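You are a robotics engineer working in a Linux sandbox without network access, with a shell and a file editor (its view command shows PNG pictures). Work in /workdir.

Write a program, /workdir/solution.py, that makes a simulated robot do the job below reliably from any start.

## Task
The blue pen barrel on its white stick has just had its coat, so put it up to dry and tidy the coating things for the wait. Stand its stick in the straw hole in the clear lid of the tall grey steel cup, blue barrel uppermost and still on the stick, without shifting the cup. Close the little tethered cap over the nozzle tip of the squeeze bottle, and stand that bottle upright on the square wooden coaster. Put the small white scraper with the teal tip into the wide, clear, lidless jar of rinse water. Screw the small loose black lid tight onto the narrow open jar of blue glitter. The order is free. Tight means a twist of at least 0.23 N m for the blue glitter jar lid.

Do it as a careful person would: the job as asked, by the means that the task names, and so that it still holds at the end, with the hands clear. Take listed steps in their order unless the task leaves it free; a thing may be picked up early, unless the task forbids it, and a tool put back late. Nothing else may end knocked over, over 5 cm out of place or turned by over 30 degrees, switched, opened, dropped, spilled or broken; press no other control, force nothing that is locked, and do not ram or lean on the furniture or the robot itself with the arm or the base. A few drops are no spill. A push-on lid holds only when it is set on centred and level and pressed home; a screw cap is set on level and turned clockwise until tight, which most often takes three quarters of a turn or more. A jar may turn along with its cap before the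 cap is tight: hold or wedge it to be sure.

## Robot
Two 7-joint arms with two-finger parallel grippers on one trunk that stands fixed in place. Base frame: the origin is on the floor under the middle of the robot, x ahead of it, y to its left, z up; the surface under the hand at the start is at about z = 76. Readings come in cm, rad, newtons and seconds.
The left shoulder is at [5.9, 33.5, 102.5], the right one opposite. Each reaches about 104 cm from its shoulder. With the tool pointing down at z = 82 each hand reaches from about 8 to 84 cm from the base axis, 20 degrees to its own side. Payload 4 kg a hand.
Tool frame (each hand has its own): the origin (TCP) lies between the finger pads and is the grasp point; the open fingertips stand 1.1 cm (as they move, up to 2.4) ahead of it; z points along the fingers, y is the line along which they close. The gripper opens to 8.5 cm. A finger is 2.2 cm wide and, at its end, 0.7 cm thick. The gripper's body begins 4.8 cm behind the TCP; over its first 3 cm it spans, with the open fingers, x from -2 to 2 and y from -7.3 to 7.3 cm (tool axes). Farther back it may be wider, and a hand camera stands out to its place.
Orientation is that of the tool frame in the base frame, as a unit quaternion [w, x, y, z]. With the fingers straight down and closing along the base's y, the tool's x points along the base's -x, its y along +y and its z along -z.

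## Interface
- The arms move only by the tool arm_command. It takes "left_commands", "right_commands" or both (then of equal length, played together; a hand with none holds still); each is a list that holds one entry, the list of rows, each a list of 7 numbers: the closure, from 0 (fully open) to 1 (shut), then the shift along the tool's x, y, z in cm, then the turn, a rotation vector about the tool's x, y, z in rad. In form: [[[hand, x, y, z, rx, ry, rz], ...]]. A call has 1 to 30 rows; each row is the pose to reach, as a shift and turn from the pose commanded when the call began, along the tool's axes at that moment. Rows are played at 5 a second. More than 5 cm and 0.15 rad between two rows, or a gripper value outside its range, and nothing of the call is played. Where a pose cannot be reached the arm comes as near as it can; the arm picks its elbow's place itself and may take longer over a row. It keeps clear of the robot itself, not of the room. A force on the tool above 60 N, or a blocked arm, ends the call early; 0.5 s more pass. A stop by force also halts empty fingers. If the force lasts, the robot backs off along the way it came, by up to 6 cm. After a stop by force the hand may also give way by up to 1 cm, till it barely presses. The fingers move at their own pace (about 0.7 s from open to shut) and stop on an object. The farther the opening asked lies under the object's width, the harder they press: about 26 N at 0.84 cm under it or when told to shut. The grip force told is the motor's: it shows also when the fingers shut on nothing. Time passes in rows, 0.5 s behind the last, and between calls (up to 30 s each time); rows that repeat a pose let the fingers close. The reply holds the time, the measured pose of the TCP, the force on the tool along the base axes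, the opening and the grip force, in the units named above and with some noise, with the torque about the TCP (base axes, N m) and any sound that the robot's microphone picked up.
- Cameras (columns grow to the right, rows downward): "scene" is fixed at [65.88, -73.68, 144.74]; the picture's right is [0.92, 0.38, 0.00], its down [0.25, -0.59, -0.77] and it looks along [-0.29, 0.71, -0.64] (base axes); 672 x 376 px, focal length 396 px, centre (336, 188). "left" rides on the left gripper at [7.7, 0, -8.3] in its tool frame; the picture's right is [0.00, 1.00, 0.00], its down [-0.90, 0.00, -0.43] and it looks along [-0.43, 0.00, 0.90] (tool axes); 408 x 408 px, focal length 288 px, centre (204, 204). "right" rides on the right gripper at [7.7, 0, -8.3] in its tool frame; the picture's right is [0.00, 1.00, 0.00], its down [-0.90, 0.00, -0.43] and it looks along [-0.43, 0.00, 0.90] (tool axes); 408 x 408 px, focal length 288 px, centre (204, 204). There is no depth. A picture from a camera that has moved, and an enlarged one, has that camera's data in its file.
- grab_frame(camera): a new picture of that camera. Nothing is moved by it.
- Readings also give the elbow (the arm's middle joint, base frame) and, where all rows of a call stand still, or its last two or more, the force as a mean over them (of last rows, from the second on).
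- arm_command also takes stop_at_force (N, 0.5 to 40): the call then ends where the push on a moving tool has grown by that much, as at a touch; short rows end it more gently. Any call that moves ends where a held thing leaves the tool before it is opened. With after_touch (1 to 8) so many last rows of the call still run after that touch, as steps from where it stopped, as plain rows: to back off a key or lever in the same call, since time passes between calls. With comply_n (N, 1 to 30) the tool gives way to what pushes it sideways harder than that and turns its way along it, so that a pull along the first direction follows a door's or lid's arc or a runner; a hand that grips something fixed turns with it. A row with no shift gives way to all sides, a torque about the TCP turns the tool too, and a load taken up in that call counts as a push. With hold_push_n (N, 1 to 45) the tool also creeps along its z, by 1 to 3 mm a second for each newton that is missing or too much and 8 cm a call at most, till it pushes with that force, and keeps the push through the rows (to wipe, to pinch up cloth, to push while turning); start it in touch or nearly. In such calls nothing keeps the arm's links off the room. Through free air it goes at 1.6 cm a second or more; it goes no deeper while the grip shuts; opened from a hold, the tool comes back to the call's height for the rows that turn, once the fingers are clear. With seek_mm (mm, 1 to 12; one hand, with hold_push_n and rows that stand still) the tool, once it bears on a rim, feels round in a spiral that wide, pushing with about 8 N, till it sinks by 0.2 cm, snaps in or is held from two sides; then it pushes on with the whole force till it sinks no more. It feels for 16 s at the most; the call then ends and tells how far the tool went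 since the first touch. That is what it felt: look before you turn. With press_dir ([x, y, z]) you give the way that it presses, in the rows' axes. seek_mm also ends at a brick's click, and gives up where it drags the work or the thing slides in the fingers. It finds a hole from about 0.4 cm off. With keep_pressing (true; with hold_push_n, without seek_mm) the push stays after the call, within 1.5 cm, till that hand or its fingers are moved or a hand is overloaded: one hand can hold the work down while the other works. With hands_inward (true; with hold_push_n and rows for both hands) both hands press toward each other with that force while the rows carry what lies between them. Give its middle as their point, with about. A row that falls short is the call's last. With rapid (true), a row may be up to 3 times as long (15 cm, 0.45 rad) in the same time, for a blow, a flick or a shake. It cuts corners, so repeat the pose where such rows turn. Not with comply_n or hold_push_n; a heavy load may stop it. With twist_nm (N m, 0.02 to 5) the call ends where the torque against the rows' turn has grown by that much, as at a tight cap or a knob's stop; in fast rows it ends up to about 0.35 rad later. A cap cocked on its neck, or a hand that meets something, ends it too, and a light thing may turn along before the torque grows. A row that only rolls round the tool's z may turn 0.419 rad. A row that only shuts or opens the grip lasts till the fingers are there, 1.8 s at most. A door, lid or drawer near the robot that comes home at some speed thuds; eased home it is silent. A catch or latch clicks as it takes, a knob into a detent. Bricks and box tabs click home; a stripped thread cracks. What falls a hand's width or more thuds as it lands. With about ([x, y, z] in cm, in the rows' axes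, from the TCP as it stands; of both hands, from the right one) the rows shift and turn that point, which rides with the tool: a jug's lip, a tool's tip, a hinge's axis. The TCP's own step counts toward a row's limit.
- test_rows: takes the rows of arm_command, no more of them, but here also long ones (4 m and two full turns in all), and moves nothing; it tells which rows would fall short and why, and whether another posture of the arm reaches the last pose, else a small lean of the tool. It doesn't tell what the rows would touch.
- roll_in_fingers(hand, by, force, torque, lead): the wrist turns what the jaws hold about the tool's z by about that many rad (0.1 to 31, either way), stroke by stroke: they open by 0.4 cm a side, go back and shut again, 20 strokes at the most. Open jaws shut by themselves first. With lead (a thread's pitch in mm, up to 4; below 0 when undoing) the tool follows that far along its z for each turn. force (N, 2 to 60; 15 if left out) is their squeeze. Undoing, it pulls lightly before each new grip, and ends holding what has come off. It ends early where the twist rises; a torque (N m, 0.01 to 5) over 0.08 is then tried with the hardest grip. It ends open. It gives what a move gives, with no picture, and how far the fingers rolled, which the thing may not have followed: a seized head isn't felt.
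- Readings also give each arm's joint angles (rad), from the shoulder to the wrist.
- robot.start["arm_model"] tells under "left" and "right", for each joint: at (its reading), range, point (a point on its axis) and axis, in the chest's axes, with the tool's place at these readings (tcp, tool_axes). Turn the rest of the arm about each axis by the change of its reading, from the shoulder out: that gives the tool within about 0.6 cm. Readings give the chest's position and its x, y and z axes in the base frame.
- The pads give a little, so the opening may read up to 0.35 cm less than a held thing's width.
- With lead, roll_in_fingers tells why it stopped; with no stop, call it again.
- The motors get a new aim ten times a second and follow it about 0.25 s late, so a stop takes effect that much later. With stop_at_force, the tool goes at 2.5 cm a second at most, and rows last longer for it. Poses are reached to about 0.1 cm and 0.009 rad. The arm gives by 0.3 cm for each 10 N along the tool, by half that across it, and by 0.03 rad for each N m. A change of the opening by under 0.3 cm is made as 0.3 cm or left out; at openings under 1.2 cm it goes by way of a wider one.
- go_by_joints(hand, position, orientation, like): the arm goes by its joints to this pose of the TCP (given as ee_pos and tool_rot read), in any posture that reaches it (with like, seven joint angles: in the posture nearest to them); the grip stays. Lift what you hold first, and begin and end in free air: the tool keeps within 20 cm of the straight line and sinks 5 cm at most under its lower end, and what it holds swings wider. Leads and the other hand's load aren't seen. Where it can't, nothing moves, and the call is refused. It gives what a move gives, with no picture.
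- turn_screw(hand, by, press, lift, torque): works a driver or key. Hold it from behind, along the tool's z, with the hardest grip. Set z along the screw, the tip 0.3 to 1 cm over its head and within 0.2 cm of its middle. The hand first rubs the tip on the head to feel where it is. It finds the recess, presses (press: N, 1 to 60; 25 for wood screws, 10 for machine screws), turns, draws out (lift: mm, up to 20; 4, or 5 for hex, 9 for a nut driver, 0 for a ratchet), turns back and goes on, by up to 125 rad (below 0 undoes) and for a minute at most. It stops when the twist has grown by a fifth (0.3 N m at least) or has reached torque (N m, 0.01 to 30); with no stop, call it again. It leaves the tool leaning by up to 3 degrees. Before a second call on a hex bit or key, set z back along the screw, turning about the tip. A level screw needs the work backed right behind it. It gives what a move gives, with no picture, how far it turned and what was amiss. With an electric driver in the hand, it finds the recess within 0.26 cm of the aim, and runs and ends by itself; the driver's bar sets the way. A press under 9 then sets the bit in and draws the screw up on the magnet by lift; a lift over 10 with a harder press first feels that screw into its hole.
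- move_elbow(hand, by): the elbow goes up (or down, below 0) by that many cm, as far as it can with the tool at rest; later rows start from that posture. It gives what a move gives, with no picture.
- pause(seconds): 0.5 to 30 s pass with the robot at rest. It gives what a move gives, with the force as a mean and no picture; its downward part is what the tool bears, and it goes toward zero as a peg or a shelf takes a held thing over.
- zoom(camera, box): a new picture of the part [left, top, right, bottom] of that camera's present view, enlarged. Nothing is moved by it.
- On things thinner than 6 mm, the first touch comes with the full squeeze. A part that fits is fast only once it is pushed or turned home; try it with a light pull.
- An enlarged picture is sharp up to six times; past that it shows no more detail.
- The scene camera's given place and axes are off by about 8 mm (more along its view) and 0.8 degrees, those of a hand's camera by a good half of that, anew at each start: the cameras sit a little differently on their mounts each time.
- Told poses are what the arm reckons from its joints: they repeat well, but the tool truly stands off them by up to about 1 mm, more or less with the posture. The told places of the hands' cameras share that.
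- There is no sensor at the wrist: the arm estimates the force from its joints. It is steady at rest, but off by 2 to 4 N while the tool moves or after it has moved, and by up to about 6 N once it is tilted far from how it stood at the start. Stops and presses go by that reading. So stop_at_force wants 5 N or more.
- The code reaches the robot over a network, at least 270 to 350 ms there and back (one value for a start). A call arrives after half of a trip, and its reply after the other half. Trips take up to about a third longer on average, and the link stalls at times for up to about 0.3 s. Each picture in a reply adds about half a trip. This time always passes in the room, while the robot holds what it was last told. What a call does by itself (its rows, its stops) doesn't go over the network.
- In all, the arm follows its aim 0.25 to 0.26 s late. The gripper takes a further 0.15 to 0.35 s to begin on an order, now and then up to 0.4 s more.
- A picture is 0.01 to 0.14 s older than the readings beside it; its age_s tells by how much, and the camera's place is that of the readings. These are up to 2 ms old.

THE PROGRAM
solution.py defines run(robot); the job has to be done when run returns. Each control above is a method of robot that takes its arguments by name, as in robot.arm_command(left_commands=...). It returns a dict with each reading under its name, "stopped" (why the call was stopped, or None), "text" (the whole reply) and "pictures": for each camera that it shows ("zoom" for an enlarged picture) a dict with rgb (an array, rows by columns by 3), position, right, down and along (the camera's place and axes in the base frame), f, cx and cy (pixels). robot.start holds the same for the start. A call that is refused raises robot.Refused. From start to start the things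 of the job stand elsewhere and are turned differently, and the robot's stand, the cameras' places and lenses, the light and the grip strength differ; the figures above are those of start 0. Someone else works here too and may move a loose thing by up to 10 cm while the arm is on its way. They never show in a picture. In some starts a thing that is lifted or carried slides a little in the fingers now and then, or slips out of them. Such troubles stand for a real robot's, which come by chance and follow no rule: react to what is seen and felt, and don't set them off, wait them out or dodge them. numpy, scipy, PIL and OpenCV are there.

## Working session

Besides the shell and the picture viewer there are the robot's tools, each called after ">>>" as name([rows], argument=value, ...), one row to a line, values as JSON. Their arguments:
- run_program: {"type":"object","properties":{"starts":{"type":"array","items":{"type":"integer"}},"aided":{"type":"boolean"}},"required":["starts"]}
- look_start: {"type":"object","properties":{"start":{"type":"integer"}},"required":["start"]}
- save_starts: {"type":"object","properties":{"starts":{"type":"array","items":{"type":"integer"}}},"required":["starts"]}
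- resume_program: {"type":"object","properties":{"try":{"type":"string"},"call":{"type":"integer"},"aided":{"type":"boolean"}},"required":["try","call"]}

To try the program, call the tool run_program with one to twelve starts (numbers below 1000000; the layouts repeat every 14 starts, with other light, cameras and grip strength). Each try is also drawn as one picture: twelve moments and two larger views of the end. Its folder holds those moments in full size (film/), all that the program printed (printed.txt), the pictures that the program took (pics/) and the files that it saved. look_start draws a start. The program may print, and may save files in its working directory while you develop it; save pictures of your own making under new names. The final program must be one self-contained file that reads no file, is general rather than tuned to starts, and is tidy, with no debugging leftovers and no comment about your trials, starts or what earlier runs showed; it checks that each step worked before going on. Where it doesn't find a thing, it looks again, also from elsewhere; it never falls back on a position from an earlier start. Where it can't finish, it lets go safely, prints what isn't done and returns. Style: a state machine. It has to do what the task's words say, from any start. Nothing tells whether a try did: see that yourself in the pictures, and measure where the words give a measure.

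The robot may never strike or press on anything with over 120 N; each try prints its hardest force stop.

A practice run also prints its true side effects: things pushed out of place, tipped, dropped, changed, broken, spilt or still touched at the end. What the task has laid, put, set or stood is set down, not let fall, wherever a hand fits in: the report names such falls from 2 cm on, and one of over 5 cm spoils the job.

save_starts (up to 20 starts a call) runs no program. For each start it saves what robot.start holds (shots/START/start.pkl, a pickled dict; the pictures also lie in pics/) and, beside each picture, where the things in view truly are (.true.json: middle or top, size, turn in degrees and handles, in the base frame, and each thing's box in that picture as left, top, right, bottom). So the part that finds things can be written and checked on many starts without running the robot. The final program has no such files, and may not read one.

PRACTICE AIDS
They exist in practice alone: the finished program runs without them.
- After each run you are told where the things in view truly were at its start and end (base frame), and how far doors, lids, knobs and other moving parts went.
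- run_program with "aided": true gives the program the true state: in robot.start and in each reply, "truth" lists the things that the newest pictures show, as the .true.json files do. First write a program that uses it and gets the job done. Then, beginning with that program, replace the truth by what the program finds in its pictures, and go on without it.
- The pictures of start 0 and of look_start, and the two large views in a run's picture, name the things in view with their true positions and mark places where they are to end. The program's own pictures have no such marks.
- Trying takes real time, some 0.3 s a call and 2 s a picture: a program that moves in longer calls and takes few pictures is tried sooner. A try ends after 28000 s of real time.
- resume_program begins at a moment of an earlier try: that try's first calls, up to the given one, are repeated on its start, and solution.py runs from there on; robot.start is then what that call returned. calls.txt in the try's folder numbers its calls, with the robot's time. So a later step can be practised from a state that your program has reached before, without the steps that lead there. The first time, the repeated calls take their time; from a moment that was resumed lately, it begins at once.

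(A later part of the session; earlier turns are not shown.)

```bash
cd /workdir; cat -n src/e_job.py | sed -n 1,450p
```

```text
     1	# ---------------------------------------------------------------- what is known of the bench
     2	
     3	class Bench:
     4	    """The latest sighting of each thing, and the ways to get a new one."""
     5	
     6	    THINGS = (STAND, CUP, WATER_JAR, GLITTER_JAR, COASTER, BOTTLE, LID, SCRAPER, PEN)
     7	    # The left hand's views of the bench, mirrored for the right: (x, y, degrees of azimuth, degrees of dip).
     8	    VIEWS = ((40, -6, -75, 50), (66, 3, -25, 62), (36, 10, -45, 85), (36, 42, 10, 85))
     9	    # The room that the tumbler turners take beside the phone stand.
    10	    TURNERS_FROM_STAND = dots((-38, -31, -24, -17, -10), (-28, -41))
    11	
    12	    def __init__(self, rig):
    13	        self.rig, self.seen, self.surveys, self.misses = rig, {}, 0, []
    14	
    15	    def __getitem__(self, thing):
    16	        if thing not in self.seen:
    17	            raise Trouble(f"the {thing.name} is not to be seen")
    18	        return self.seen[thing]
    19	
    20	    def note(self, thing, seen, doubt=0.0):
    21	        self.seen[thing] = seen
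    22	        self.rig.standing[thing.name] = [(*seen.place[:2], radius + doubt, seen.place[2] + height) for radius, height in thing.body]
    23	        return seen
    24	
    25	    def forget(self, thing):
    26	        self.seen.pop(thing, None)
    27	        self.rig.standing.pop(thing.name, None)
    28	
    29	    def survey(self):
    30	        """Look over the whole bench with both hands, each time from somewhat other places."""
    31	        rig, pictures = self.rig, []
    32	        rng = np.random.default_rng(self.surveys)
    33	        rig.standing["anything"] = [(220.0, 0.0, 200.0, ROOF)]
    34	        try:
    35	            for arm in rig.arms:
    36	                arm.other.park()
    37	                own = [] if self.surveys else [rig.first[arm.side]]
    38	                change = min(self.surveys, 1) * rng.uniform(-1, 1, (4, 4)) * (5, 7, 15, 5)
    39	                for x, y, azimuth, dip in self.VIEWS + change:
    40	                    target = np.array([x, y * arm.sign, TABLE])
    41	                    own += rig.look(arm, target, azimuth * arm.sign * DEG, dip * DEG, 48, leeway=40)
    42	                rig.lenses[arm.side].calibrate(own)
    43	                pictures += own
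    44	        finally:
    45	            del rig.standing["anything"]
    46	        self.surveys += 1
    47	        for thing in self.THINGS:
    48	            last = self.seen.get(thing)
    49	            seen = (last and thing.find(pictures, last.place, 3.0)) or thing.find(pictures)
    50	            if seen and thing is BOTTLE and COASTER in self.seen and apart(seen.place, self[COASTER].place) < 5.5:
    51	                seen = thing.find(pictures, seen.place, 2.0, TABLE + COASTER_HEIGHT)
    52	            if seen:
    53	                self.note(thing, seen)
    54	            else:
    55	                self.seen.pop(thing, None)
    56	        if GLITTER_JAR in self.seen and self[GLITTER_JAR].shape is LIDDED_JAR:
    57	            self.forget(LID)
    58	        if STAND in self.seen:
    59	            rig.back_limit = self[STAND].place[0] + 5
    60	            rig.standing["turners"] = [(*spot, 5.5, CLUTTER_TOP) for spot in self[STAND].place[:2] + self.TURNERS_FROM_STAND]
    61	
    62	    def pictures_of(self, arm, target, views, distance, radius=np.inf, leeway=20):
    63	        """Pictures of a place; a view is (degrees round from the arm's side of it, degrees of dip)."""
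    64	        straight, pictures = bearing(target - arm.shoulder), []
    65	        for swing, dip in views:
    66	            azimuth = straight + arm.sign * swing * DEG
    67	            pictures += self.rig.look(arm, target, azimuth, dip * DEG, distance, radius, leeway, pictures)
    68	        return pictures
    69	
    70	    def locate(self, thing, arm):
    71	        """Look for a thing where it was; if it is gone from there, look round that place from more sides."""
    72	        last, pictures = self[thing], []
    73	        focus, dip = last.point(0, 0, 0.6 * thing.height), 72 - 1.2 * thing.height
    74	        for swing, distance in ((0, 34), (-45, 44), (45, 44)):
    75	            pictures += self.pictures_of(arm, focus, [(swing, dip)], distance)
    76	            seen = pictures and thing.refind(pictures, last)
    77	            if not seen and len(pictures) > 1:
    78	                seen = thing.find(pictures, last.place, MOVED_AT_MOST)
    79	            if seen:
    80	                return self.note(thing, seen)
    81	        del self.seen[thing]
    82	        raise Trouble(f"the {thing.name} is not where it was")
    83	
    84	    def confirm(self, thing, arm):
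    85	        """A sighting of the thing from where the hand is; None if it is gone, and then all round its place is avoided.
    86	
    87	        A view counts for nothing if the hand hides the thing, or if it has missed it at this place before.
    88	        """
    89	        last, picture = self[thing], self.rig.grab(arm)
    90	        if picture.sees(last.place + last.shape.edges[:, :3] @ last.frame.T).mean() < 0.25:
    91	            return last
    92	        seen = thing.refind([picture], last)
    93	        if seen and apart(seen.place, last.place) < 1.5:
    94	            return seen
    95	        if any(apart(place, last.place) < 1 and np.linalg.norm(eye - picture.place) < 4 for place, eye in self.misses):
    96	            return last
    97	        self.misses.append((last.place, picture.place))
    98	        self.note(thing, last, doubt=MOVED_AT_MOST)
    99	        return None
   100	
   101	    def open_places(self, z):
   102	        """Places at this height over the front strip of the bench, the roomiest first."""
   103	        places = dots(np.arange(*OPEN_STRIP[:2], 4), np.arange(*OPEN_STRIP[2:], 4.5), z)
   104	        return places[np.argsort(self.crowding(places), kind="stable")]
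   105	
   106	    def crowding(self, places, but=None):
   107	        """How unhandy each place is for the things that stand round it, the tall ones most."""
   108	        gaps, heights = self.gaps(places, but)
   109	        return 0.1 * np.abs(places[:, 1]) - np.minimum((gaps - 0.4 * np.minimum(heights, 18)).min(1), 9)
   110	
   111	    def gaps(self, places, but):
   112	        """The level distances from places to all that stands but one thing, and the heights of what stands."""
   113	        x, y, radii, tops = np.array([body[1:] for body in self.rig.obstacles(self.rig.left) if body[0] != but]).T
   114	        return np.hypot(places[..., :1] - x, places[..., 1:2] - y) - radii, tops - TABLE
   115	
   116	    def places_in_line(self, thing):
   117	        """A few roomy places to which a small round thing can be drawn in a straight line, the best first."""
   118	        start = self[thing].place
   119	        places = self.open_places(start[2])
   120	        gaps, lengths = self.gaps(np.linspace(start, places, 16), thing.name)[0], np.linalg.norm(places - start, axis=1)
   121	        free = (gaps > np.minimum(3.2, gaps[0] - 0.05)).all((0, 2)) & (lengths > 4)
   122	        return [places[i] for i in np.argsort(0.1 * lengths + self.crowding(places, thing.name)) if free[i]][:8]
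   123	
   124	
   125	class Held:
   126	    """A thing in a hand: its pose in the tool frame, and the way back to where it was taken."""
   127	
   128	    def __init__(self, arm, thing, seen):
   129	        self.arm, self.thing, self.shape, self.width = arm, thing, seen.shape, arm.width
   130	        self.place, self.frame = arm.to_tool(seen.place) * (1, 0, 1), arm.frame.T @ seen.frame
   131	        if thing.mark:
   132	            self.frame = turn_between(self.frame[:, 0], self.frame[:, 0] * (1, 0, 1)) @ self.frame
   133	        self.taken_at, self.lifted_posture = arm.place, arm.posture
   134	
   135	    @property
   136	    def balls(self):
   137	        return self.thing.balls(self.place, self.frame)
   138	
   139	    def tool_pose(self, place, frame):
   140	        """The tool's pose that gives the thing this pose."""
   141	        tool = frame @ self.frame.T
   142	        return place - tool @ self.place, tool
   143	
   144	    def righted(self, axis, direction):
   145	        """The thing's frame after the least turn that points one of its axes in a direction."""
   146	        frame = self.arm.frame @ self.frame
   147	        return turn_between(frame[:, axis], direction) @ frame
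   148	
   149	    def remeasure(self, pictures, gain):
   150	        """See whether the thing has slid or swung in the fingers: then that fits the pictures better by `gain`."""
   151	        pads = np.array([0, 0, fingertip_reach(self.width) - 0.6])
   152	
   153	        def posing(guesses):
   154	            swung = Rotation.from_rotvec(guesses[:, 3:]).as_matrix()
   155	            places = pads + swung @ (self.place - pads) + guesses[:, :3]
   156	            return self.arm.to_base(places), self.arm.frame @ swung @ self.frame
   157	
   158	        steps = np.array([0.25, 0.15, 0.25, 0.5 * DEG, 2 * DEG, 0.5 * DEG])
   159	        guesses = dots(np.arange(-8, 9) * 0.25, (-0.2, 0, 0.2), np.arange(-4, 5) * 0.25, 0, np.arange(-24, 25, 2) * DEG, 0)
   160	        firm = self.shape.fit(pictures, posing, np.zeros((1, 6)), 0.25 * steps, 0.08)
   161	        slid = self.shape.fit(pictures, posing, guesses, steps, 0.2)
   162	        if slid.score > max(0.85 * self.shape.sure, gain * firm.score):
   163	            self.place, self.frame = self.arm.to_tool(slid.place), self.arm.frame.T @ slid.frame
   164	
   165	
   166	def pinch_pose(spot, frame, width):
   167	    """The tool pose in which the lowest part of the fingertips, shut to this width, is at the spot."""
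   168	    corner = -PAD_HALF_WIDTH * np.clip(frame[2, 0] * 1e3, -1, 1)
   169	    return spot - frame @ (corner, 0, fingertip_reach(width)), frame
   170	
   171	
   172	def raised(pose, up, back=0.0):
   173	    """A pose moved up, and back along the fingers."""
   174	    return pose[0] + up * UP - back * pose[1][:, 2], pose[1]
   175	
   176	
   177	# ---------------------------------------------------------------- the chores
   178	# A state is a method that acts, checks the outcome and returns the next state, or None when its chore is done.
   179	
   180	class Chore:
   181	    """One part of the job. Its states begin with `find`; `is_done` looks whether its goal holds."""
   182	
   183	    goal = ""
   184	    may_undo = ()
   185	
   186	    def __init__(self, bench):
   187	        self.bench, self.rig = bench, bench.rig
   188	        self.arm = None
   189	        self.done, self.failures = False, 0
   190	
   191	    def nearer_arm(self, thing):
   192	        arm = min(self.rig.arms, key=lambda arm: apart(arm.shoulder, self.bench[thing].place))
   193	        arm.other.park()
   194	        return arm
   195	
   196	    def plan_with_carry(self, thing, options, costs, opening, placings):
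   197	        """The grasps after which one of the `placings(arm, place, frame, **rules)` can follow, with its cost added."""
   198	        seen = self.bench[thing]
   199	
   200	        def workable(arm):
   201	            scene = dict(width=opening, other=arm.other.balls(arm.other.parked_posture))
   202	            for plan in arm.plans(options, costs, touching=[thing.name], **scene)[:40]:
   203	                tool_place, tool = plan.poses[-1]
   204	                place, frame = (seen.place - tool_place) @ tool, tool.T @ seen.frame
   205	                load = thing.balls(place, frame)
   206	                for onward in placings(arm, place, frame, start=plan.postures[0], load=load, **scene)[:1]:
   207	                    plan.cost += onward.cost
   208	                    yield plan
   209	
   210	        return [plan for arm in self.rig.arms for plan in islice(workable(arm), 4)]
   211	
   212	    def glides(self, thing, goals, swings, lift, arm, place, frame, **rules):
   213	        """Plans that carry a thing low over the bench straight to one of the goals, turning it by one of the swings."""
   214	        if arm.held:
   215	            start, tool = at_height(arm.to_base(place), TABLE + thing.lift + lift), arm.frame
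   216	        else:
   217	            start, tool = self.bench[thing].point(0, 0, lift), self.bench[thing].frame @ frame.T
   218	        options, costs, shares = [], [], np.linspace(0, 1, 15)
   219	        for (rank, goal), swing in product(enumerate(goals), np.multiply(swings, DEG)):
   220	            spots = start + np.outer(shares, at_height(goal, start[2]) - start)
   221	            tools = [turn(UP, share * swing) @ tool for share in shares]
   222	            poses = [(spot - turned @ place, turned) for spot, turned in zip(spots, tools)]
   223	            options.append(poses + [raised(poses[-1], 1, back=9)])
   224	            costs.append(0.4 * rank + 0.5 * abs(swing))
   225	        return arm.plans(options, costs, tries=1, touching=[thing.name], **rules)
   226	
   227	    def approach(self, plans, opening, what):
   228	        """Bring a hand, opened so far, to the start of the cheapest plan to which there is a way; returns that plan."""
   229	        for plan in sorted(plans, key=lambda plan: plan.cost)[:8]:
   230	            self.arm = arm = plan.arm
   231	            if not arm.other.way_out:
   232	                arm.other.park()
   233	            arm.jaws(opening)
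   234	            if arm.fly(plan.postures[0]):
   235	                return plan
   236	        raise Trouble(f"no way to reach the {what}")
   237	
   238	    def grasp(self, thing, plans, opening, width, squeeze=FULL_OPEN):
   239	        """Go in by one of the plans and grip, looking on the way; the thing's sighting, or None if it was gone."""
   240	        plan = self.approach(plans, opening, thing.name)
   241	        arm, planned = plan.arm, self.bench[thing]
   242	        seen = self.bench.confirm(thing, arm)
   243	        if seen:
   244	            spin = seen.frame @ planned.frame.T
   245	            poses = [(seen.place + spin @ (place - planned.place), spin @ frame) for place, frame in plan.poses]
   246	            arm.way_out = poses[-2::-1]
   247	            self.bench.note(thing, seen)
   248	            arm.ease(*poses)
   249	        if not (seen and self.bench.confirm(thing, arm)):
   250	            arm.way_out = [(at_height(arm.place, max(arm.place[2], CLUTTER_TOP, TABLE + thing.height + 8)), arm.frame)]
   251	            arm.back_out()
   252	            return None
   253	        arm.jaws(width + 0.4, rows=3)
   254	        arm.jaws(max(0.0, width - squeeze), rows=3)
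   255	        if abs(arm.width - width) > 0.45 or arm.reading("finger_force") < 3:
   256	            raise Trouble(f"the fingers missed the {thing.name}")
   257	        return seen
   258	
   259	    def pick_up(self, thing, plans, opening, width, lift, **squeeze):
   260	        """Grasp and lift; whether the thing was there."""
   261	        seen = self.grasp(thing, plans, opening, width, **squeeze)
   262	        if seen:
   263	            arm = self.arm
   264	            arm.held = Held(arm, thing, seen)
   265	            self.bench.forget(thing)
   266	            arm.move(arm.place + lift * UP, step=min(1.5, lift / 5))
   267	            self.check_grip()
   268	            arm.held.lifted_posture, arm.way_out = arm.posture, []
   269	        return bool(seen)
   270	
   271	    def check_grip(self):
   272	        if not self.arm.grips:
   273	            raise Trouble(f"the {self.arm.held.thing.name} slipped out of the fingers")
   274	
   275	    def leave(self, opening, floor=TABLE):
   276	        """Let go of the held thing where it stands and draw the hand back."""
   277	        arm, held = self.arm, self.arm.held
   278	        place = at_height(arm.to_base(held.place), floor + held.thing.lift)
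   279	        self.bench.note(held.thing, Sighting(held.shape, place, held.righted(2, UP), 1.0))
   280	        arm.let_go(opening - arm.width)
   281	        arm.way_out = [raised((arm.place, arm.frame), 1, back=9)]
   282	        arm.back_out()
   283	
   284	    def shunt(self, thing, grasps, width, goals):
   285	        """Move a thing, just clear of the bench, to the first of the goals that can be reached."""
   286	        opening = width + 1.8
   287	        glides = partial(self.glides, thing, goals, (0,), 0.6)
   288	        options = [[raised(pose, 4, back=6), pose] for pose in grasps]
   289	        plans = goals and self.plan_with_carry(thing, options, 0.0, opening, glides)
   290	        if self.pick_up(thing, plans, opening, width, lift=0.6):
   291	            arm = self.arm
   292	            arm.way_out = [(arm.place, arm.frame)]
   293	            plan = cheapest(glides(arm, arm.held.place, arm.held.frame, margin=0.0), f"move the {thing.name}")
   294	            arm.ease(*plan.poses[1:-1])
   295	            self.check_grip()
   296	            arm.lower(arm.held.taken_at[2])
   297	            self.leave(opening)
   298	
   299	    def watch(self, target, focus, views, distance, radius):
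   300	        """The free hand measures the held thing and its target; whether the target is still there."""
   301	        pictures = self.bench.pictures_of(self.arm.other, focus, views, distance, radius, leeway=70)
   302	        self.check_grip()
   303	        if len(pictures) > 1:
   304	            self.arm.held.remeasure(pictures, gain=1.0)
   305	        else:
   306	            self.arm.held.remeasure(pictures + [self.rig.grab(self.arm)], gain=1.3)
   307	        seen = target.refind(pictures or [self.rig.grab(self.arm)], self.bench[target])
   308	        self.bench.note(target, seen or self.bench.locate(target, self.arm.other))
   309	        return bool(seen)
   310	
   311	    def may_let_go(self, target):
   312	        """The free hand takes a last look at the target; if it has been moved, the load is drawn out again."""
   313	        if self.bench.confirm(target, self.arm.other):
   314	            return True
   315	        self.arm.back_out()
   316	        self.bench.locate(target, self.arm.other)
   317	        return False
   318	
   319	
   320	class RinseScraper(Chore):
   321	    goal = "put the scraper into the jar of rinse water"
   322	
   323	    def find(self):
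   324	        if self.failures and self.is_done(self.nearer_arm(WATER_JAR)):
   325	            return None
   326	        self.bench.locate(SCRAPER, self.nearer_arm(SCRAPER))
   327	        return self.pick
   328	
   329	    @property
   330	    def width(self):
   331	        return 2.2 if self.bench[SCRAPER].shape in FLAT_SCRAPERS else 1.0
   332	
   333	    def pinch(self, along, pitch, flipped):
   334	        scraper = self.bench[SCRAPER]
   335	        spot = at_height(scraper.point(along, 0, 0), TABLE + 0.17)
   336	        return pinch_pose(spot, tool_frame(scraper.azimuth, pitch * DEG, flipped), self.width)
   337	
   338	    def pick(self):
   339	        ways = list(product((55, 66, 77, 88, 99), (False, True)))
   340	        poses = [self.pinch(-4.5, *way) for way in ways]
   341	        costs = [0.03 * abs(pitch - 68) + flipped for pitch, flipped in ways]
   342	        plans = self.plan_with_carry(SCRAPER, [[raised(pose, 9), pose] for pose in poses], costs, 4.4, self.placings)
   343	        if not plans:
   344	            return self.draw_out
   345	        return self.carry if self.pick_up(SCRAPER, plans, 4.4, self.width, lift=9) else self.find
   346	
   347	    def draw_out(self):
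   348	        """The end of the handle is hemmed in: take the scraper wherever it can be had, to lay it in the open."""
   349	        ways = list(product((-4.5, -2, 0.5, 2.4), (35, 50, 70, 90, 110, 130, 145), (False, True)))
   350	        options = [[raised(pose, 9), pose] for pose in (self.pinch(*way) for way in ways)]
   351	        costs = [0.02 * abs(pitch - 90) + 0.1 * abs(along) for along, pitch, _ in ways]
   352	        opening = self.width + 1.4
   353	        plans = self.plan_with_carry(SCRAPER, options, costs, opening, self.layings)
   354	        return self.lay_down if self.pick_up(SCRAPER, plans, opening, self.width, lift=9) else self.find
   355	
   356	    def layings(self, arm, place, frame, **rules):
   357	        """Plans that hold the scraper level over a roomy place and then on it."""
   358	        tools = [turn(UP, azimuth) @ frame.T for azimuth in circle(30)]
   359	        poses = [(goal - tool @ place, tool) for goal in self.bench.open_places(TABLE + SCRAPER.lift)[:3] for tool in tools]
   360	        return arm.plans([[raised(pose, 9), pose, raised(pose, 1, back=9)] for pose in poses], **rules)
   361	
   362	    def lay_down(self):
   363	        arm = self.arm
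   364	        over, pose, _ = arm.begin(self.layings(arm, arm.held.place, arm.held.frame), "lay the scraper down").poses
   365	        self.check_grip()
   366	        arm.way_out = [over]
   367	        arm.ease(raised(pose, 1.5))
   368	        arm.lower(pose[0][2])
   369	        self.leave(4.4)
   370	        return self.find
   371	
   372	    def placings(self, arm, place, frame, **rules):
   373	        """Plans that hold the scraper, teal tip down, over the jar and then in it."""
   374	        middle = self.bench[WATER_JAR].point(0, 0, 5.8)
   375	        ways = [(azimuth, lean) for azimuth in circle(20) for lean in (-12, 0, 12)]
   376	        tools = [turn(UP, azimuth) @ turn((0, 1, 0), (90 + lean) * DEG) @ frame.T for azimuth, lean in ways]
   377	        poses = [(middle - tool @ place, tool) for tool in tools]
   378	        return arm.plans([[raised(pose, 12), pose] for pose in poses], [0.01 * abs(lean + 12) for _, lean in ways],
   379	                         touching=[WATER_JAR.name], **rules)
   380	
   381	    def carry(self):
   382	        self.arm.other.park()
   383	        held = self.arm.held
   384	        self.arm.begin(self.placings(self.arm, held.place, held.frame), "reach the water jar")
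   385	        self.check_grip()
   386	        return self.aim
   387	
   388	    def aim(self):
   389	        there = self.watch(WATER_JAR, self.bench[WATER_JAR].point(0, 0, 11), [(0, 35)], 36, 13)
   390	        return self.sink if there else self.carry
   391	
   392	    def sink(self):
   393	        arm, jar = self.arm, self.bench[WATER_JAR]
   394	        frame = arm.frame @ arm.held.frame
   395	        if frame[2, 0] > -np.cos(16 * DEG):
   396	            frame = arm.held.righted(0, -UP)
   397	        pose = arm.held.tool_pose(jar.point(0, 0, 5.8), frame)
   398	        arm.way_out = [raised(pose, 11)]
   399	        arm.ease(raised(pose, 11), raised(pose, 1.4))
   400	        arm.lower(pose[0][2] - 0.6)
   401	        if not self.may_let_go(WATER_JAR):
   402	            return self.carry
   403	        arm.let_go(1.2)
   404	        arm.way_out = [raised((arm.place, arm.frame), 2, back=2), raised(pose, 10, back=4)]
   405	        arm.back_out()
   406	        return self.check
   407	
   408	    def check(self):
   409	        if not self.is_done(self.arm):
   410	            raise Trouble("the scraper does not show in the jar")
   411	
   412	    def is_done(self, arm):
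   413	        jar = self.bench[WATER_JAR]
   414	        inside = np.vstack([jar.place + ring(radius, z, 16)[:, :3] for radius in (0.8, 1.8, 2.7) for z in (0.6, 1.3, 2.0)])
   415	        for view in ((0, 80), (-60, 62), (60, 62)):
   416	            for picture in self.bench.pictures_of(arm, jar.point(0, 0, 4), [view], 30, 9):
   417	                teal = picture.layer("teal", 0.2 * picture.scale(jar.place))
   418	                if picture.sample(teal, picture.project(inside)).max() > 0.15:
   419	                    return True
   420	        return False
   421	
   422	
   423	class CloseGlitterJar(Chore):
   424	    goal = "screw the black lid tight onto the glitter jar"
   425	
   426	    TWIST = 0.35
   427	    LEAST_TURN = 3.6
   428	    SEATED = TABLE + JAR_HEIGHT - 0.68
   429	    HALF_STROKE = 32 * DEG
   430	    JAR_WIDTH, LID_WIDTH, PICKING_WIDTH, STROKING_WIDTH = 4.0, 4.7, 6.6, 6.0
   431	    TIPS_OVER_RIM = 0.25
   432	
   433	    def __init__(self, bench):
   434	        super().__init__(bench)
   435	        self.holder, self.home, self.rolls = None, None, ()
   436	        self.turned, self.unscrewed, self.tight = 0.0, False, False
   437	
   438	    def find(self):
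   439	        if self.bench.locate(GLITTER_JAR, self.nearer_arm(GLITTER_JAR)).shape is OPEN_JAR:
   440	            self.locate_lid(self.nearer_arm(LID))
   441	        return self.return_jar if self.tight else self.hold
   442	
   443	    def locate_lid(self, arm):
   444	        """Black on black, the lid is faint from afar; from near it has to show clearly."""
   445	        if self.bench.locate(LID, arm).score < 0.42:
   446	            self.bench.forget(LID)
   447	            raise Trouble("what looked like the lid is something else")
   448	
   449	    @property
   450	    def top(self):
```

```bash
cd /workdir; cat -n src/e_job.py | sed -n 451,914p
```

```text
   451	        """The place of the TCP that turns the lid."""
   452	        z = self.SEATED + self.TIPS_OVER_RIM + fingertip_reach(self.LID_WIDTH)
   453	        return at_height(self.bench[GLITTER_JAR].place, z)
   454	
   455	    def lid_grasps(self, arm, holder_posture):
   456	        spot = self.bench[LID].point(0, 0, self.TIPS_OVER_RIM)
   457	        poses = [pinch_pose(spot, tool_frame(azimuth, 90 * DEG), self.LID_WIDTH) for azimuth in circle(15)]
   458	        return arm.plans([[raised(pose, JAR_HEIGHT + 5), pose] for pose in poses], width=self.PICKING_WIDTH, touching=[LID.name],
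   459	                         other=arm.other.balls(holder_posture, width=self.JAR_WIDTH))
   460	
   461	    def turnings(self, arm, holder_posture, start=None, margin=1.0):
   462	        """Plans that come down on the jar with room for the strokes of the wrist; the two hands may come close."""
   463	        options = [[(self.top + up * UP, tool_frame(azimuth + share * self.HALF_STROKE, 90 * DEG))
   464	                    for up, share in ((6, 1), (0, 1), (0, 0), (0, -1))] for azimuth in circle(10)]
   465	        middles, radii, behind = arm.other.balls(holder_posture, width=self.JAR_WIDTH)
   466	        return arm.plans(options, start=start, width=self.STROKING_WIDTH, margin=margin, touching=[GLITTER_JAR.name],
   467	                         other=(middles, radii - 0.8, behind))
   468	
   469	    def holding_cost(self, grip):
   470	        """The cost of a grip on the jar with that of the other hand's work beside it; inf if that can't be done."""
   471	        cost = grip.cost
   472	        for planner in [self.turnings] + [self.lid_grasps] * (self.bench[GLITTER_JAR].shape is OPEN_JAR):
   473	            if np.isfinite(cost):
   474	                cost += min((plan.cost for plan in planner(grip.arm.other, grip.postures[-1])), default=np.inf)
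   475	        return cost
   476	
   477	    def hold(self):
   478	        """One hand grips the jar low down from the side."""
   479	        jar = self.bench[GLITTER_JAR]
   480	        ways = [(azimuth, *way) for azimuth in circle(10)
   481	                for way in ((17, False, 4.0), (21, False, 3.7), (26, False, 3.2), (36, True, 3.0), (42, True, 2.1))]
   482	        poses = [raised((jar.point(0, 0, z), tool_frame(azimuth, pitch * DEG, flipped)), 0, back=1.0) for azimuth, pitch, flipped, z in ways]
   483	        grips = self.rig.plans([[raised(pose, 10, back=2), pose] for pose in poses], [0.06 * way[1] for way in ways], 14,
   484	                               width=5.6, touching=[GLITTER_JAR.name])
   485	        for grip in grips:
   486	            grip.cost = self.holding_cost(grip)
   487	        grips = [grip for grip in grips if np.isfinite(grip.cost)]
   488	        if not grips or (self.failures >= 2 and self.home is None):
   489	            return self.draw_out
   490	        seen = self.grasp(GLITTER_JAR, grips, 5.6, self.JAR_WIDTH)
   491	        if not seen:
   492	            return self.find
   493	        self.holder, self.arm = self.arm, self.arm.other
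   494	        seen.place = self.holder.to_base(self.holder.to_tool((seen.place + jar.place) / 2) * (1, 0, 1))
   495	        return self.pick if seen.shape is OPEN_JAR else self.carry
   496	
   497	    def draw_out(self):
   498	        """No room for both hands: bring the lid into the open if it is hemmed in or in the way, else the jar."""
   499	        jar, places = self.bench[GLITTER_JAR], self.bench.places_in_line(GLITTER_JAR)
   500	        lid_is_handy = (places and self.lid_grasps(arm, arm.other.parked_posture) for arm in self.rig.arms)
   501	        if jar.shape is OPEN_JAR and not any(lid_is_handy):
   502	            spot = self.bench[LID].point(0, 0, self.TIPS_OVER_RIM)
   503	            grasps = [pinch_pose(spot, tool_frame(azimuth, pitch * DEG), self.LID_WIDTH)
   504	                      for azimuth, pitch in product(circle(20), (50, 70))]
   505	            self.shunt(LID, grasps, self.LID_WIDTH, self.bench.places_in_line(LID))
   506	        else:
   507	            self.home = jar.place if self.home is None else self.home
   508	            self.shunt_jar(places)
   509	        return self.find
   510	
   511	    def shunt_jar(self, goals):
   512	        jar = self.bench[GLITTER_JAR]
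   513	        grasps = [raised((jar.point(0, 0, JAR_HEIGHT - 0.6), tool_frame(azimuth, pitch * DEG)), 0, back=0.6)
   514	                  for azimuth, pitch in product(circle(20), (30, 50, 70, 90, 110, 130))]
   515	        self.shunt(GLITTER_JAR, grasps, self.JAR_WIDTH if jar.shape is OPEN_JAR else self.LID_WIDTH, goals)
   516	
   517	    def pick(self):
   518	        arm, holding = self.arm, self.holder.posture
   519	        plans = self.lid_grasps(arm, holding)[:8]
   520	        for plan in plans:
   521	            plan.cost += min((onward.cost for onward in self.turnings(arm, holding, plan.postures[0])), default=99)
   522	        if self.pick_up(LID, plans, self.PICKING_WIDTH, self.LID_WIDTH, JAR_HEIGHT + 5):
   523	            return self.carry
   524	        self.locate_lid(arm)
   525	        return self.pick
   526	
   527	    def carry(self):
   528	        arm = self.arm
   529	        poses = arm.begin(self.turnings(arm, self.holder.posture, margin=0.6), "turn the lid").poses
   530	        arm.way_out, self.rolls = poses[:1], (poses[1][1], poses[-1][1])
   531	        return self.seat if arm.held else self.tighten
   532	
   533	    def seat(self):
   534	        """Set the lid on level; if it bears on the rim, press it and then feel round till it sinks over the neck."""
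   535	        arm, jar = self.arm, self.bench[GLITTER_JAR]
   536	        self.check_grip()
   537	        pose = arm.held.tool_pose(at_height(jar.place, self.SEATED), arm.held.righted(2, UP))
   538	        for feeling in ({}, {"seek_mm": 7}, {"seek_mm": 12}):
   539	            arm.ease(raised(pose, 2))
   540	            arm.lower(pose[0][2] - 0.6, step=0.1)
   541	            felt = ""
   542	            if arm.place[2] > pose[0][2] + 0.3:
   543	                felt = arm.play([[arm.closure, 0, 0, 0, 0, 0, 0]] * 10, hold_push_n=8, **feeling)["stopped"] or ""
   544	            self.check_grip()
   545	            if arm.place[2] < pose[0][2] + 0.3 or "sank" in felt:
   546	                arm.held, jar.shape, self.turned = None, LIDDED_JAR, 0.0
   547	                return self.tighten
   548	        raise Trouble("the lid does not go over the jar's neck")
   549	
   550	    def stroke(self, start, end, **options):
   551	        """Take a new grip on the lid at one roll of the wrist and turn to the other; whether the turn was stopped."""
   552	        arm = self.arm
   553	        arm.jaws(self.STROKING_WIDTH, rows=2)
   554	        arm.ease((self.top, start))
   555	        arm.jaws(0.0, rows=4)
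   556	        if abs(arm.width - self.LID_WIDTH) > 0.4:
   557	            raise Trouble("the fingers missed the lid on the jar")
   558	        reply = arm.follow([(arm.place - 0.05 * UP, end)], swing=0.1, **options)
   559	        self.turned += wrap(bearing(start[:, 0]) - bearing(arm.frame[:, 0]))
   560	        return bool(reply["stopped"])
   561	
   562	    def tighten(self):
   563	        """Tight is when the twist stops three strokes running, the last of them at once."""
   564	        stops = 0
   565	        for _ in range(14):
   566	            before = self.turned
   567	            stops = stops + 1 if self.stroke(*self.rolls, twist_nm=self.TWIST) else 0
   568	            if stops >= 3 and self.turned - before < 0.5:
   569	                return self.release if self.turned > self.LEAST_TURN or self.unscrewed else self.unscrew
   570	        raise Trouble("the lid does not get tight")
   571	
   572	    def unscrew(self):
   573	        """A lid that binds early is cocked; turned back and let go, it settles level."""
   574	        self.unscrewed = True
   575	        for _ in range(int(self.turned / (2 * self.HALF_STROKE)) + 2):
   576	            self.stroke(*self.rolls[::-1])
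   577	        self.turned = 0.0
   578	        return self.tighten
   579	
   580	    def release(self):
   581	        self.tight = True
   582	        self.arm.let_go(self.STROKING_WIDTH - self.arm.width)
   583	        self.arm.back_out()
   584	        self.arm.park()
   585	        self.holder.let_go(1.8)
   586	        self.holder.back_out()
   587	        return self.return_jar
   588	
   589	    def return_jar(self):
   590	        if self.home is None or apart(self.bench[GLITTER_JAR].place, self.home) < 2.5:
   591	            return self.check
   592	        way = unit(self.bench[GLITTER_JAR].place - self.home)
   593	        self.shunt_jar([self.home + short * way for short in (0.5, 2.0)])
   594	        return self.find
   595	
   596	    def check(self):
   597	        if not self.is_done(self.nearer_arm(GLITTER_JAR)):
   598	            raise Trouble("the lid does not show on the jar")
   599	
   600	    def is_done(self, arm):
   601	        jar = self.bench[GLITTER_JAR]
   602	        pictures = self.bench.pictures_of(arm, jar.point(0, 0, 4), [(0, 50)], 30, 10, leeway=50)
   603	        seen = GLITTER_JAR.find(pictures, jar.place, 1.5)
   604	        return bool(seen) and self.bench.note(GLITTER_JAR, seen).shape is LIDDED_JAR
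   605	
   606	
   607	class CapBottle(Chore):
   608	    goal = "close the tip cap of the squeeze bottle"
   609	
   610	    # Where the flank of the shut fingers meets the strap on its way up and over: (distance from the axis, height).
   611	    SWEEP = ((4.6, 16.5), (3.76, 17.85), (3.3, 18.6), (2.73, 19.15), (2.05, 19.35), (1.2, 19.35))
   612	
   613	    def __init__(self, bench):
   614	        super().__init__(bench)
   615	        self.cap, self.sweeps = None, 0
   616	
   617	    def find(self):
   618	        self.arm = self.nearer_arm(BOTTLE)
   619	        self.bench.locate(BOTTLE, self.arm)
   620	        return self.check
   621	
   622	    def check(self):
   623	        if self.is_done(self.arm):
   624	            return None
   625	        return self.sweep if self.cap else self.find
   626	
   627	    def is_done(self, arm):
   628	        bottle = self.bench[BOTTLE]
   629	        for views in (((-35, 35), (0, 70), (30, 35)), ((55, 50), (0, 25), (-60, 50))):
   630	            pictures = self.bench.pictures_of(arm, bottle.point(0, 0, 18), views, 24, 4.8)
   631	            nozzle = NOZZLE.find(pictures, bottle.place, 1.0, bottle.place[2]) if len(pictures) > 1 else None
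   632	            self.cap = nozzle and find_tip_cap(pictures, nozzle)
   633	            if self.cap:
   634	                bottle.place = nozzle.place
   635	                return self.cap.frame[2, 2] > np.cos(7 * DEG)
   636	        return False
   637	
   638	    def sweep(self):
   639	        bottle = self.bench[BOTTLE]
   640	        outward = bearing(self.cap.frame[:, 1]) - 90 * DEG
   641	        stations = np.array(self.SWEEP)
   642	        stations[-1, 0] -= 0.15 * min(self.sweeps, 2)
   643	        spots = [bottle.place + distance * heading(outward) + height * UP for distance, height in stations]
   644	        options, costs = [], []
   645	        for skew, roll, side in dots((0, -15, 15, -30, 30, -45, 45), (0, -25, 25, -50, 50, -70, 70), (1, -1)):
   646	            frame = tool_frame(outward + skew * DEG, 90 * DEG, flipped=side > 0) @ turn((1, 0, 0), roll * DEG)
   647	            flank = frame @ (side * PAD_HALF_WIDTH, 0, fingertip_reach(0) - 1.2)
   648	            poses = [(spot - flank, frame) for spot in spots]
   649	            options.append([raised(poses[0], 8), *poses])
   650	            costs.append(0.03 * abs(skew) + 0.02 * abs(roll) + 0.5 * (side < 0))
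   651	        plan = self.approach(self.rig.plans(options, costs, 3, width=0.0, touching=[BOTTLE.name]), 0.0, "tip cap")
   652	        arm = self.arm
   653	        if not self.bench.confirm(BOTTLE, arm):
   654	            return self.find
   655	        arm.way_out = [plan.poses[0]]
   656	        arm.ease(plan.poses[1])
   657	        arm.ease(*plan.poses[2:], step=0.2)
   658	        self.sweeps += 1
   659	        clear = (arm.place + 1.5 * heading(outward), arm.frame)
   660	        arm.way_out = [clear, raised(clear, 7)]
   661	        arm.back_out()
   662	        arm.jaws(FULL_OPEN)
   663	        return self.check if self.bench.confirm(BOTTLE, arm) else self.find
   664	
   665	
   666	class ShelveBottle(Chore):
   667	    goal = "stand the squeeze bottle on the coaster"
   668	    may_undo = (CapBottle,)
   669	
   670	    LIFT = 2.0
   671	
   672	    def __init__(self, bench):
   673	        super().__init__(bench)
   674	        self.view, self.slid = None, False
   675	
   676	    def find(self):
   677	        arm = self.nearer_arm(BOTTLE)
   678	        if self.is_done(arm):
   679	            return None
   680	        self.bench.locate(BOTTLE, arm)
   681	        return self.pick
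   682	
   683	    def pick(self):
   684	        bottle = self.bench[BOTTLE]
   685	        poses = [raised((bottle.point(0, 0, 11), tool_frame(azimuth, pitch * DEG)), 0, back=0.2)
   686	                 for azimuth in circle(15) for pitch in (18, 26)]
   687	        options = [[(place - 9 * heading(bearing(frame[:, 2])) + 4 * UP, frame), (place, frame)] for place, frame in poses]
   688	        plans = self.plan_with_carry(BOTTLE, options, 0.0, FULL_OPEN, self.placings)
   689	        if not self.pick_up(BOTTLE, plans, FULL_OPEN, 6.05, lift=0.2, squeeze=0.7):
   690	            return self.find
   691	        self.view, self.slid = self.rig.grab(self.arm), False
   692	        return self.carry
   693	
   694	    def placings(self, arm, place, frame, **rules):
   695	        goals, swings = [self.bench[COASTER].place], (0, -20, 20, -40, 40)
   696	        return self.glides(BOTTLE, goals, swings, self.LIFT, arm, place, frame, **rules)
   697	
   698	    def carry(self):
   699	        """In short hops, rising by as much as the bottle sinks in the fingers; else it would shove the coaster away."""
   700	        arm, rise = self.arm, 0.0
   701	        arm.other.park()
   702	        poses = cheapest(self.placings(arm, arm.held.place, arm.held.frame, margin=0.0), "reach the coaster").poses
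   703	        origin = raised((arm.held.taken_at, arm.frame), self.LIFT)
   704	        for pose in poses[:-1]:
   705	            arm.way_out = [raised(pose, rise + self.LIFT), raised(origin, rise + self.LIFT)]
   706	            arm.ease(raised(pose, rise))
   707	            while (sunk := self.sinking()) > 0:
   708	                rise, self.slid = rise + sunk, True
   709	                if rise > 4 * self.LIFT:
   710	                    raise Trouble("the bottle keeps sliding in the fingers")
   711	                arm.held.place -= sunk * UP @ arm.frame
   712	                arm.ease(raised(pose, rise))
   713	        return self.aim
   714	
   715	    def sinking(self):
   716	        """How far the bottle may have sunk since the hand's last look at the ribs of its top."""
   717	        self.check_grip()
   718	        arm, before = self.arm, self.view
   719	        self.view = self.rig.grab(arm)
   720	        top = arm.to_base(arm.held.place + arm.held.frame @ (15.9 * UP))
   721	        ribs = top + 2.1 * heading(bearing(self.view.place - top))
   722	        pixel, cm_lower = self.view.project([ribs, ribs - UP])
   723	        return min(self.LIFT, before.drift(self.view, pixel) / apart(pixel, cm_lower))
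   724	
   725	    def aim(self):
   726	        views = [(-25, 35), (25, 35)] if self.slid else [(0, 35)]
   727	        there = self.watch(COASTER, self.bench[COASTER].point(0, 0, 8), views, 38, 15)
   728	        return self.set_down if there else self.carry
   729	
   730	    def set_down(self):
   731	        arm = self.arm
   732	        foot = self.bench[COASTER].point(0, 0, COASTER_HEIGHT)
   733	        pose = arm.held.tool_pose(foot, arm.held.righted(2, UP))
   734	        arm.ease((at_height(pose[0], max(arm.place[2], pose[0][2] + 0.8)), pose[1]))
   735	        way_back, arm.way_out = arm.way_out, [(arm.place, arm.frame)]
   736	        touched = arm.lower(min(pose[0][2], arm.held.taken_at[2] + COASTER_HEIGHT) - 1.0, step=0.12)
   737	        if not (touched and self.may_let_go(COASTER)):
   738	            arm.back_out()
   739	            arm.way_out = way_back
   740	            return self.carry
   741	        self.leave(FULL_OPEN, floor=foot[2])
   742	        return self.check
   743	
   744	    def check(self):
   745	        if not self.is_done(self.arm.other):
   746	            raise Trouble("the bottle does not show on the coaster")
   747	
   748	    def is_done(self, arm):
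   749	        last = self.bench[COASTER]
   750	        pictures = self.bench.pictures_of(arm, last.point(0, 0, 7), [(0, 45)], 38)
   751	        coaster = COASTER.refind(pictures, last)
   752	        coaster = self.bench.note(COASTER, coaster) if coaster else self.bench.locate(COASTER, arm)
   753	        if apart(self.bench[BOTTLE].place, coaster.place) > 3:
   754	            return False
   755	        bottle = BOTTLE.find(pictures, coaster.place, 4.0, TABLE + COASTER_HEIGHT)
   756	        return bool(bottle) and apart(self.bench.note(BOTTLE, bottle).place, coaster.place) < 1.8
   757	
   758	
   759	class StandPen(Chore):
   760	    goal = "stand the pen's stick in the straw hole of the cup"
   761	
   762	    DEPTH = 9.3
   763	
   764	    def find(self):
   765	        if self.failures and self.is_done(self.nearer_arm(CUP)):
   766	            return None
   767	        self.bench.locate(PEN, self.nearer_arm(PEN))
   768	        return self.pick
   769	
   770	    def pick(self):
   771	        """Only the bare stick is gripped, well short of the wet barrel."""
   772	        pen = self.bench[PEN]
   773	        frames = [tool_frame(pen.azimuth + np.pi, 80 * DEG, flipped) for flipped in (True, False)]
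   774	        poses = [pinch_pose(at_height(pen.point(PAD_HALF_WIDTH, 0, 0), TABLE + 0.22), frame, 0.7) for frame in frames]
   775	        plans = self.plan_with_carry(PEN, [[raised(pose, 13), pose] for pose in poses], (0.0, 1.5), 3.0, self.placings)
   776	        return self.carry if self.pick_up(PEN, plans, 3.0, 0.65, lift=13) else self.find
   777	
   778	    def placings(self, arm, place, frame, **rules):
   779	        """Plans that hold the stick upright over the hole, then in it, and then draw the hand back."""
   780	        grip = self.bench[CUP].point(0, 0, HOLE_HEIGHT - self.DEPTH + STICK_GRIP)
   781	        tools = [turn(UP, azimuth) @ turn((0, 1, 0), -90 * DEG) @ frame.T for azimuth in circle(10)]
   782	        poses = [(grip - tool @ place, tool) for tool in tools]
   783	        return arm.plans([[raised(pose, self.DEPTH + 5), pose, raised(pose, 1, back=5)] for pose in poses], touching=[CUP.name], **rules)
   784	
   785	    def carry(self):
   786	        self.arm.other.park()
   787	        held = self.arm.held
   788	        self.arm.begin(self.placings(self.arm, held.place, held.frame), "reach the cup")
   789	        self.check_grip()
   790	        return self.aim
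   791	
   792	    def aim(self):
   793	        there = self.watch(CUP, self.bench[CUP].point(0, 0, HOLE_HEIGHT + 9), [(-35, 25), (35, 25)], 32, 14)
   794	        return self.insert if there else self.carry
   795	
   796	    def insert(self):
   797	        arm, cup = self.arm, self.bench[CUP]
   798	        pose = arm.held.tool_pose(cup.point(0, 0, HOLE_HEIGHT + STICK_GRIP), arm.held.righted(0, UP))
   799	        arm.way_out = [raised(pose, 5)]
   800	        arm.ease(raised(pose, 4), raised(pose, 1.5))
   801	        arm.lower(max(pose[0][2] - self.DEPTH - 0.6, cup.place[2] + 19.6), step=0.3)
   802	        self.check_grip()
   803	        if arm.place[2] > pose[0][2] - 0.7 * self.DEPTH:
   804	            arm.back_out()
   805	            return self.aim
   806	        if not self.may_let_go(CUP):
   807	            return self.carry
   808	        self.rig.standing[PEN.name] = [(*cup.place[:2], 2.5, TABLE + 39)]
   809	        arm.let_go(0.8)
   810	        arm.jaws(5.5, rows=4)
   811	        arm.way_out = [raised((arm.place, arm.frame), 1, back=7)]
   812	        arm.back_out()
   813	        return self.check
   814	
   815	    def check(self):
   816	        if not self.is_done(self.arm.other):
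   817	            raise Trouble("the pen does not show upright in the cup")
   818	
   819	    def is_done(self, arm):
   820	        hole = self.bench[CUP].point(0, 0, HOLE_HEIGHT)
   821	
   822	        def posing(guesses):
   823	            """A guess is the stick's place in the hole, its lean, and how far the grip point stands out."""
   824	            frames = Rotation.from_rotvec(guesses[:, 2:] * (1, 1, 0)).as_matrix() @ turn((0, 1, 0), -90 * DEG)
   825	            return hole + guesses[:, :3] * (1, 1, 0) + frames[:, :, 0] * guesses[:, 4:], frames
   826	
   827	        play, leans = (-0.5, 0, 0.5), np.arange(-12, 13, 2) * DEG
   828	        guesses = dots(play, play, leans, leans, STICK_GRIP - self.DEPTH + np.arange(-2, 5) * 0.5)
   829	        return any(PEN.shapes[0].fit([picture], posing, guesses, (0.3, 0.3, 2 * DEG, 2 * DEG, 0.5), 0.3).sure
   830	                   for swing in (20, -25) for picture in self.bench.pictures_of(arm, hole + 9 * UP, [(swing, 25)], 34, 15))
   831	
   832	
   833	# ---------------------------------------------------------------- the job
   834	
   835	class Job:
   836	    """The state machine: survey, then the states of each chore in turn, and `recover` after any trouble."""
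   837	
   838	    TRIES = 5
   839	    VISITS = 5
   840	
   841	    def __init__(self, robot):
   842	        self.rig = Rig(robot)
   843	        self.bench = Bench(self.rig)
   844	        self.chores = [kind(self.bench) for kind in (RinseScraper, CloseGlitterJar, CapBottle, ShelveBottle, StandPen)]
   845	        self.chore, self.visits = self.chores[0], Counter()
   846	
   847	    def run(self):
   848	        state = self.survey
   849	        while state != self.report:
   850	            try:
   851	                self.visits[state] += 1
   852	                if self.visits[state] > self.VISITS:
   853	                    raise Trouble(f"no headway in state '{state.__name__}'")
   854	                state = state() or self.chore_done
   855	            except (Trouble, self.rig.robot.Refused) as trouble:
   856	                print(f"Trouble in '{state.__name__}' ({self.chore.goal}): {trouble}")
   857	                self.chore.failures += 1
   858	                state = self.recover if self.visits[self.recover] < 3 else self.report
   859	        self.report()
   860	
   861	    def survey(self):
   862	        self.bench.survey()
   863	        return self.choose
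   864	
   865	    def choose(self):
   866	        waiting = [chore for chore in self.chores if not chore.done and chore.failures < self.TRIES]
   867	        if not waiting:
   868	            return self.stand_clear
   869	        self.chore = min(waiting, key=lambda chore: chore.failures // 2)
   870	        self.visits.clear()
   871	        return self.chore.find
   872	
   873	    def chore_done(self):
   874	        """What this chore may have undone is looked at again."""
   875	        for chore in self.chores:
   876	            chore.done = chore is self.chore or (chore.done and not isinstance(chore, self.chore.may_undo))
   877	        return self.choose
   878	
   879	    def recover(self):
   880	        """Put back what is held, open the hands and draw them out, the upper one first; then look anew."""
   881	        for arm in sorted(self.rig.arms, key=lambda arm: -arm.place[2]):
   882	            if arm.grips:
   883	                self.put_back(arm)
   884	            if arm.held:
   885	                arm.way_out = [raised((arm.place, arm.frame), 2, back=9)]
   886	            if arm.way_out and arm.width > 0.3:
   887	                arm.let_go(2.2)
   888	            arm.held = None
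   889	            arm.back_out()
   890	            arm.park()
   891	            arm.jaws(FULL_OPEN)
   892	        return self.survey
   893	
   894	    def put_back(self, arm):
   895	        """Set the held thing down where it was taken or, if no way leads there, gently on what is below."""
   896	        arm.back_out()
   897	        if not arm.other.way_out:
   898	            arm.other.park()
   899	        if apart(arm.place, arm.held.taken_at) > 1:
   900	            arm.fly(arm.held.lifted_posture)
   901	        arm.lower(arm.held.taken_at[2] - 0.1, step=0.25)
   902	
   903	    def stand_clear(self):
   904	        for arm in self.rig.arms:
   905	            arm.park()
   906	        return self.report
   907	
   908	    def report(self):
   909	        for chore in self.chores:
   910	            print(f"{'Done' if chore.done else 'NOT DONE'}: {chore.goal}")
   911	
   912	
   913	def run(robot):
   914	    Job(robot).run()
```

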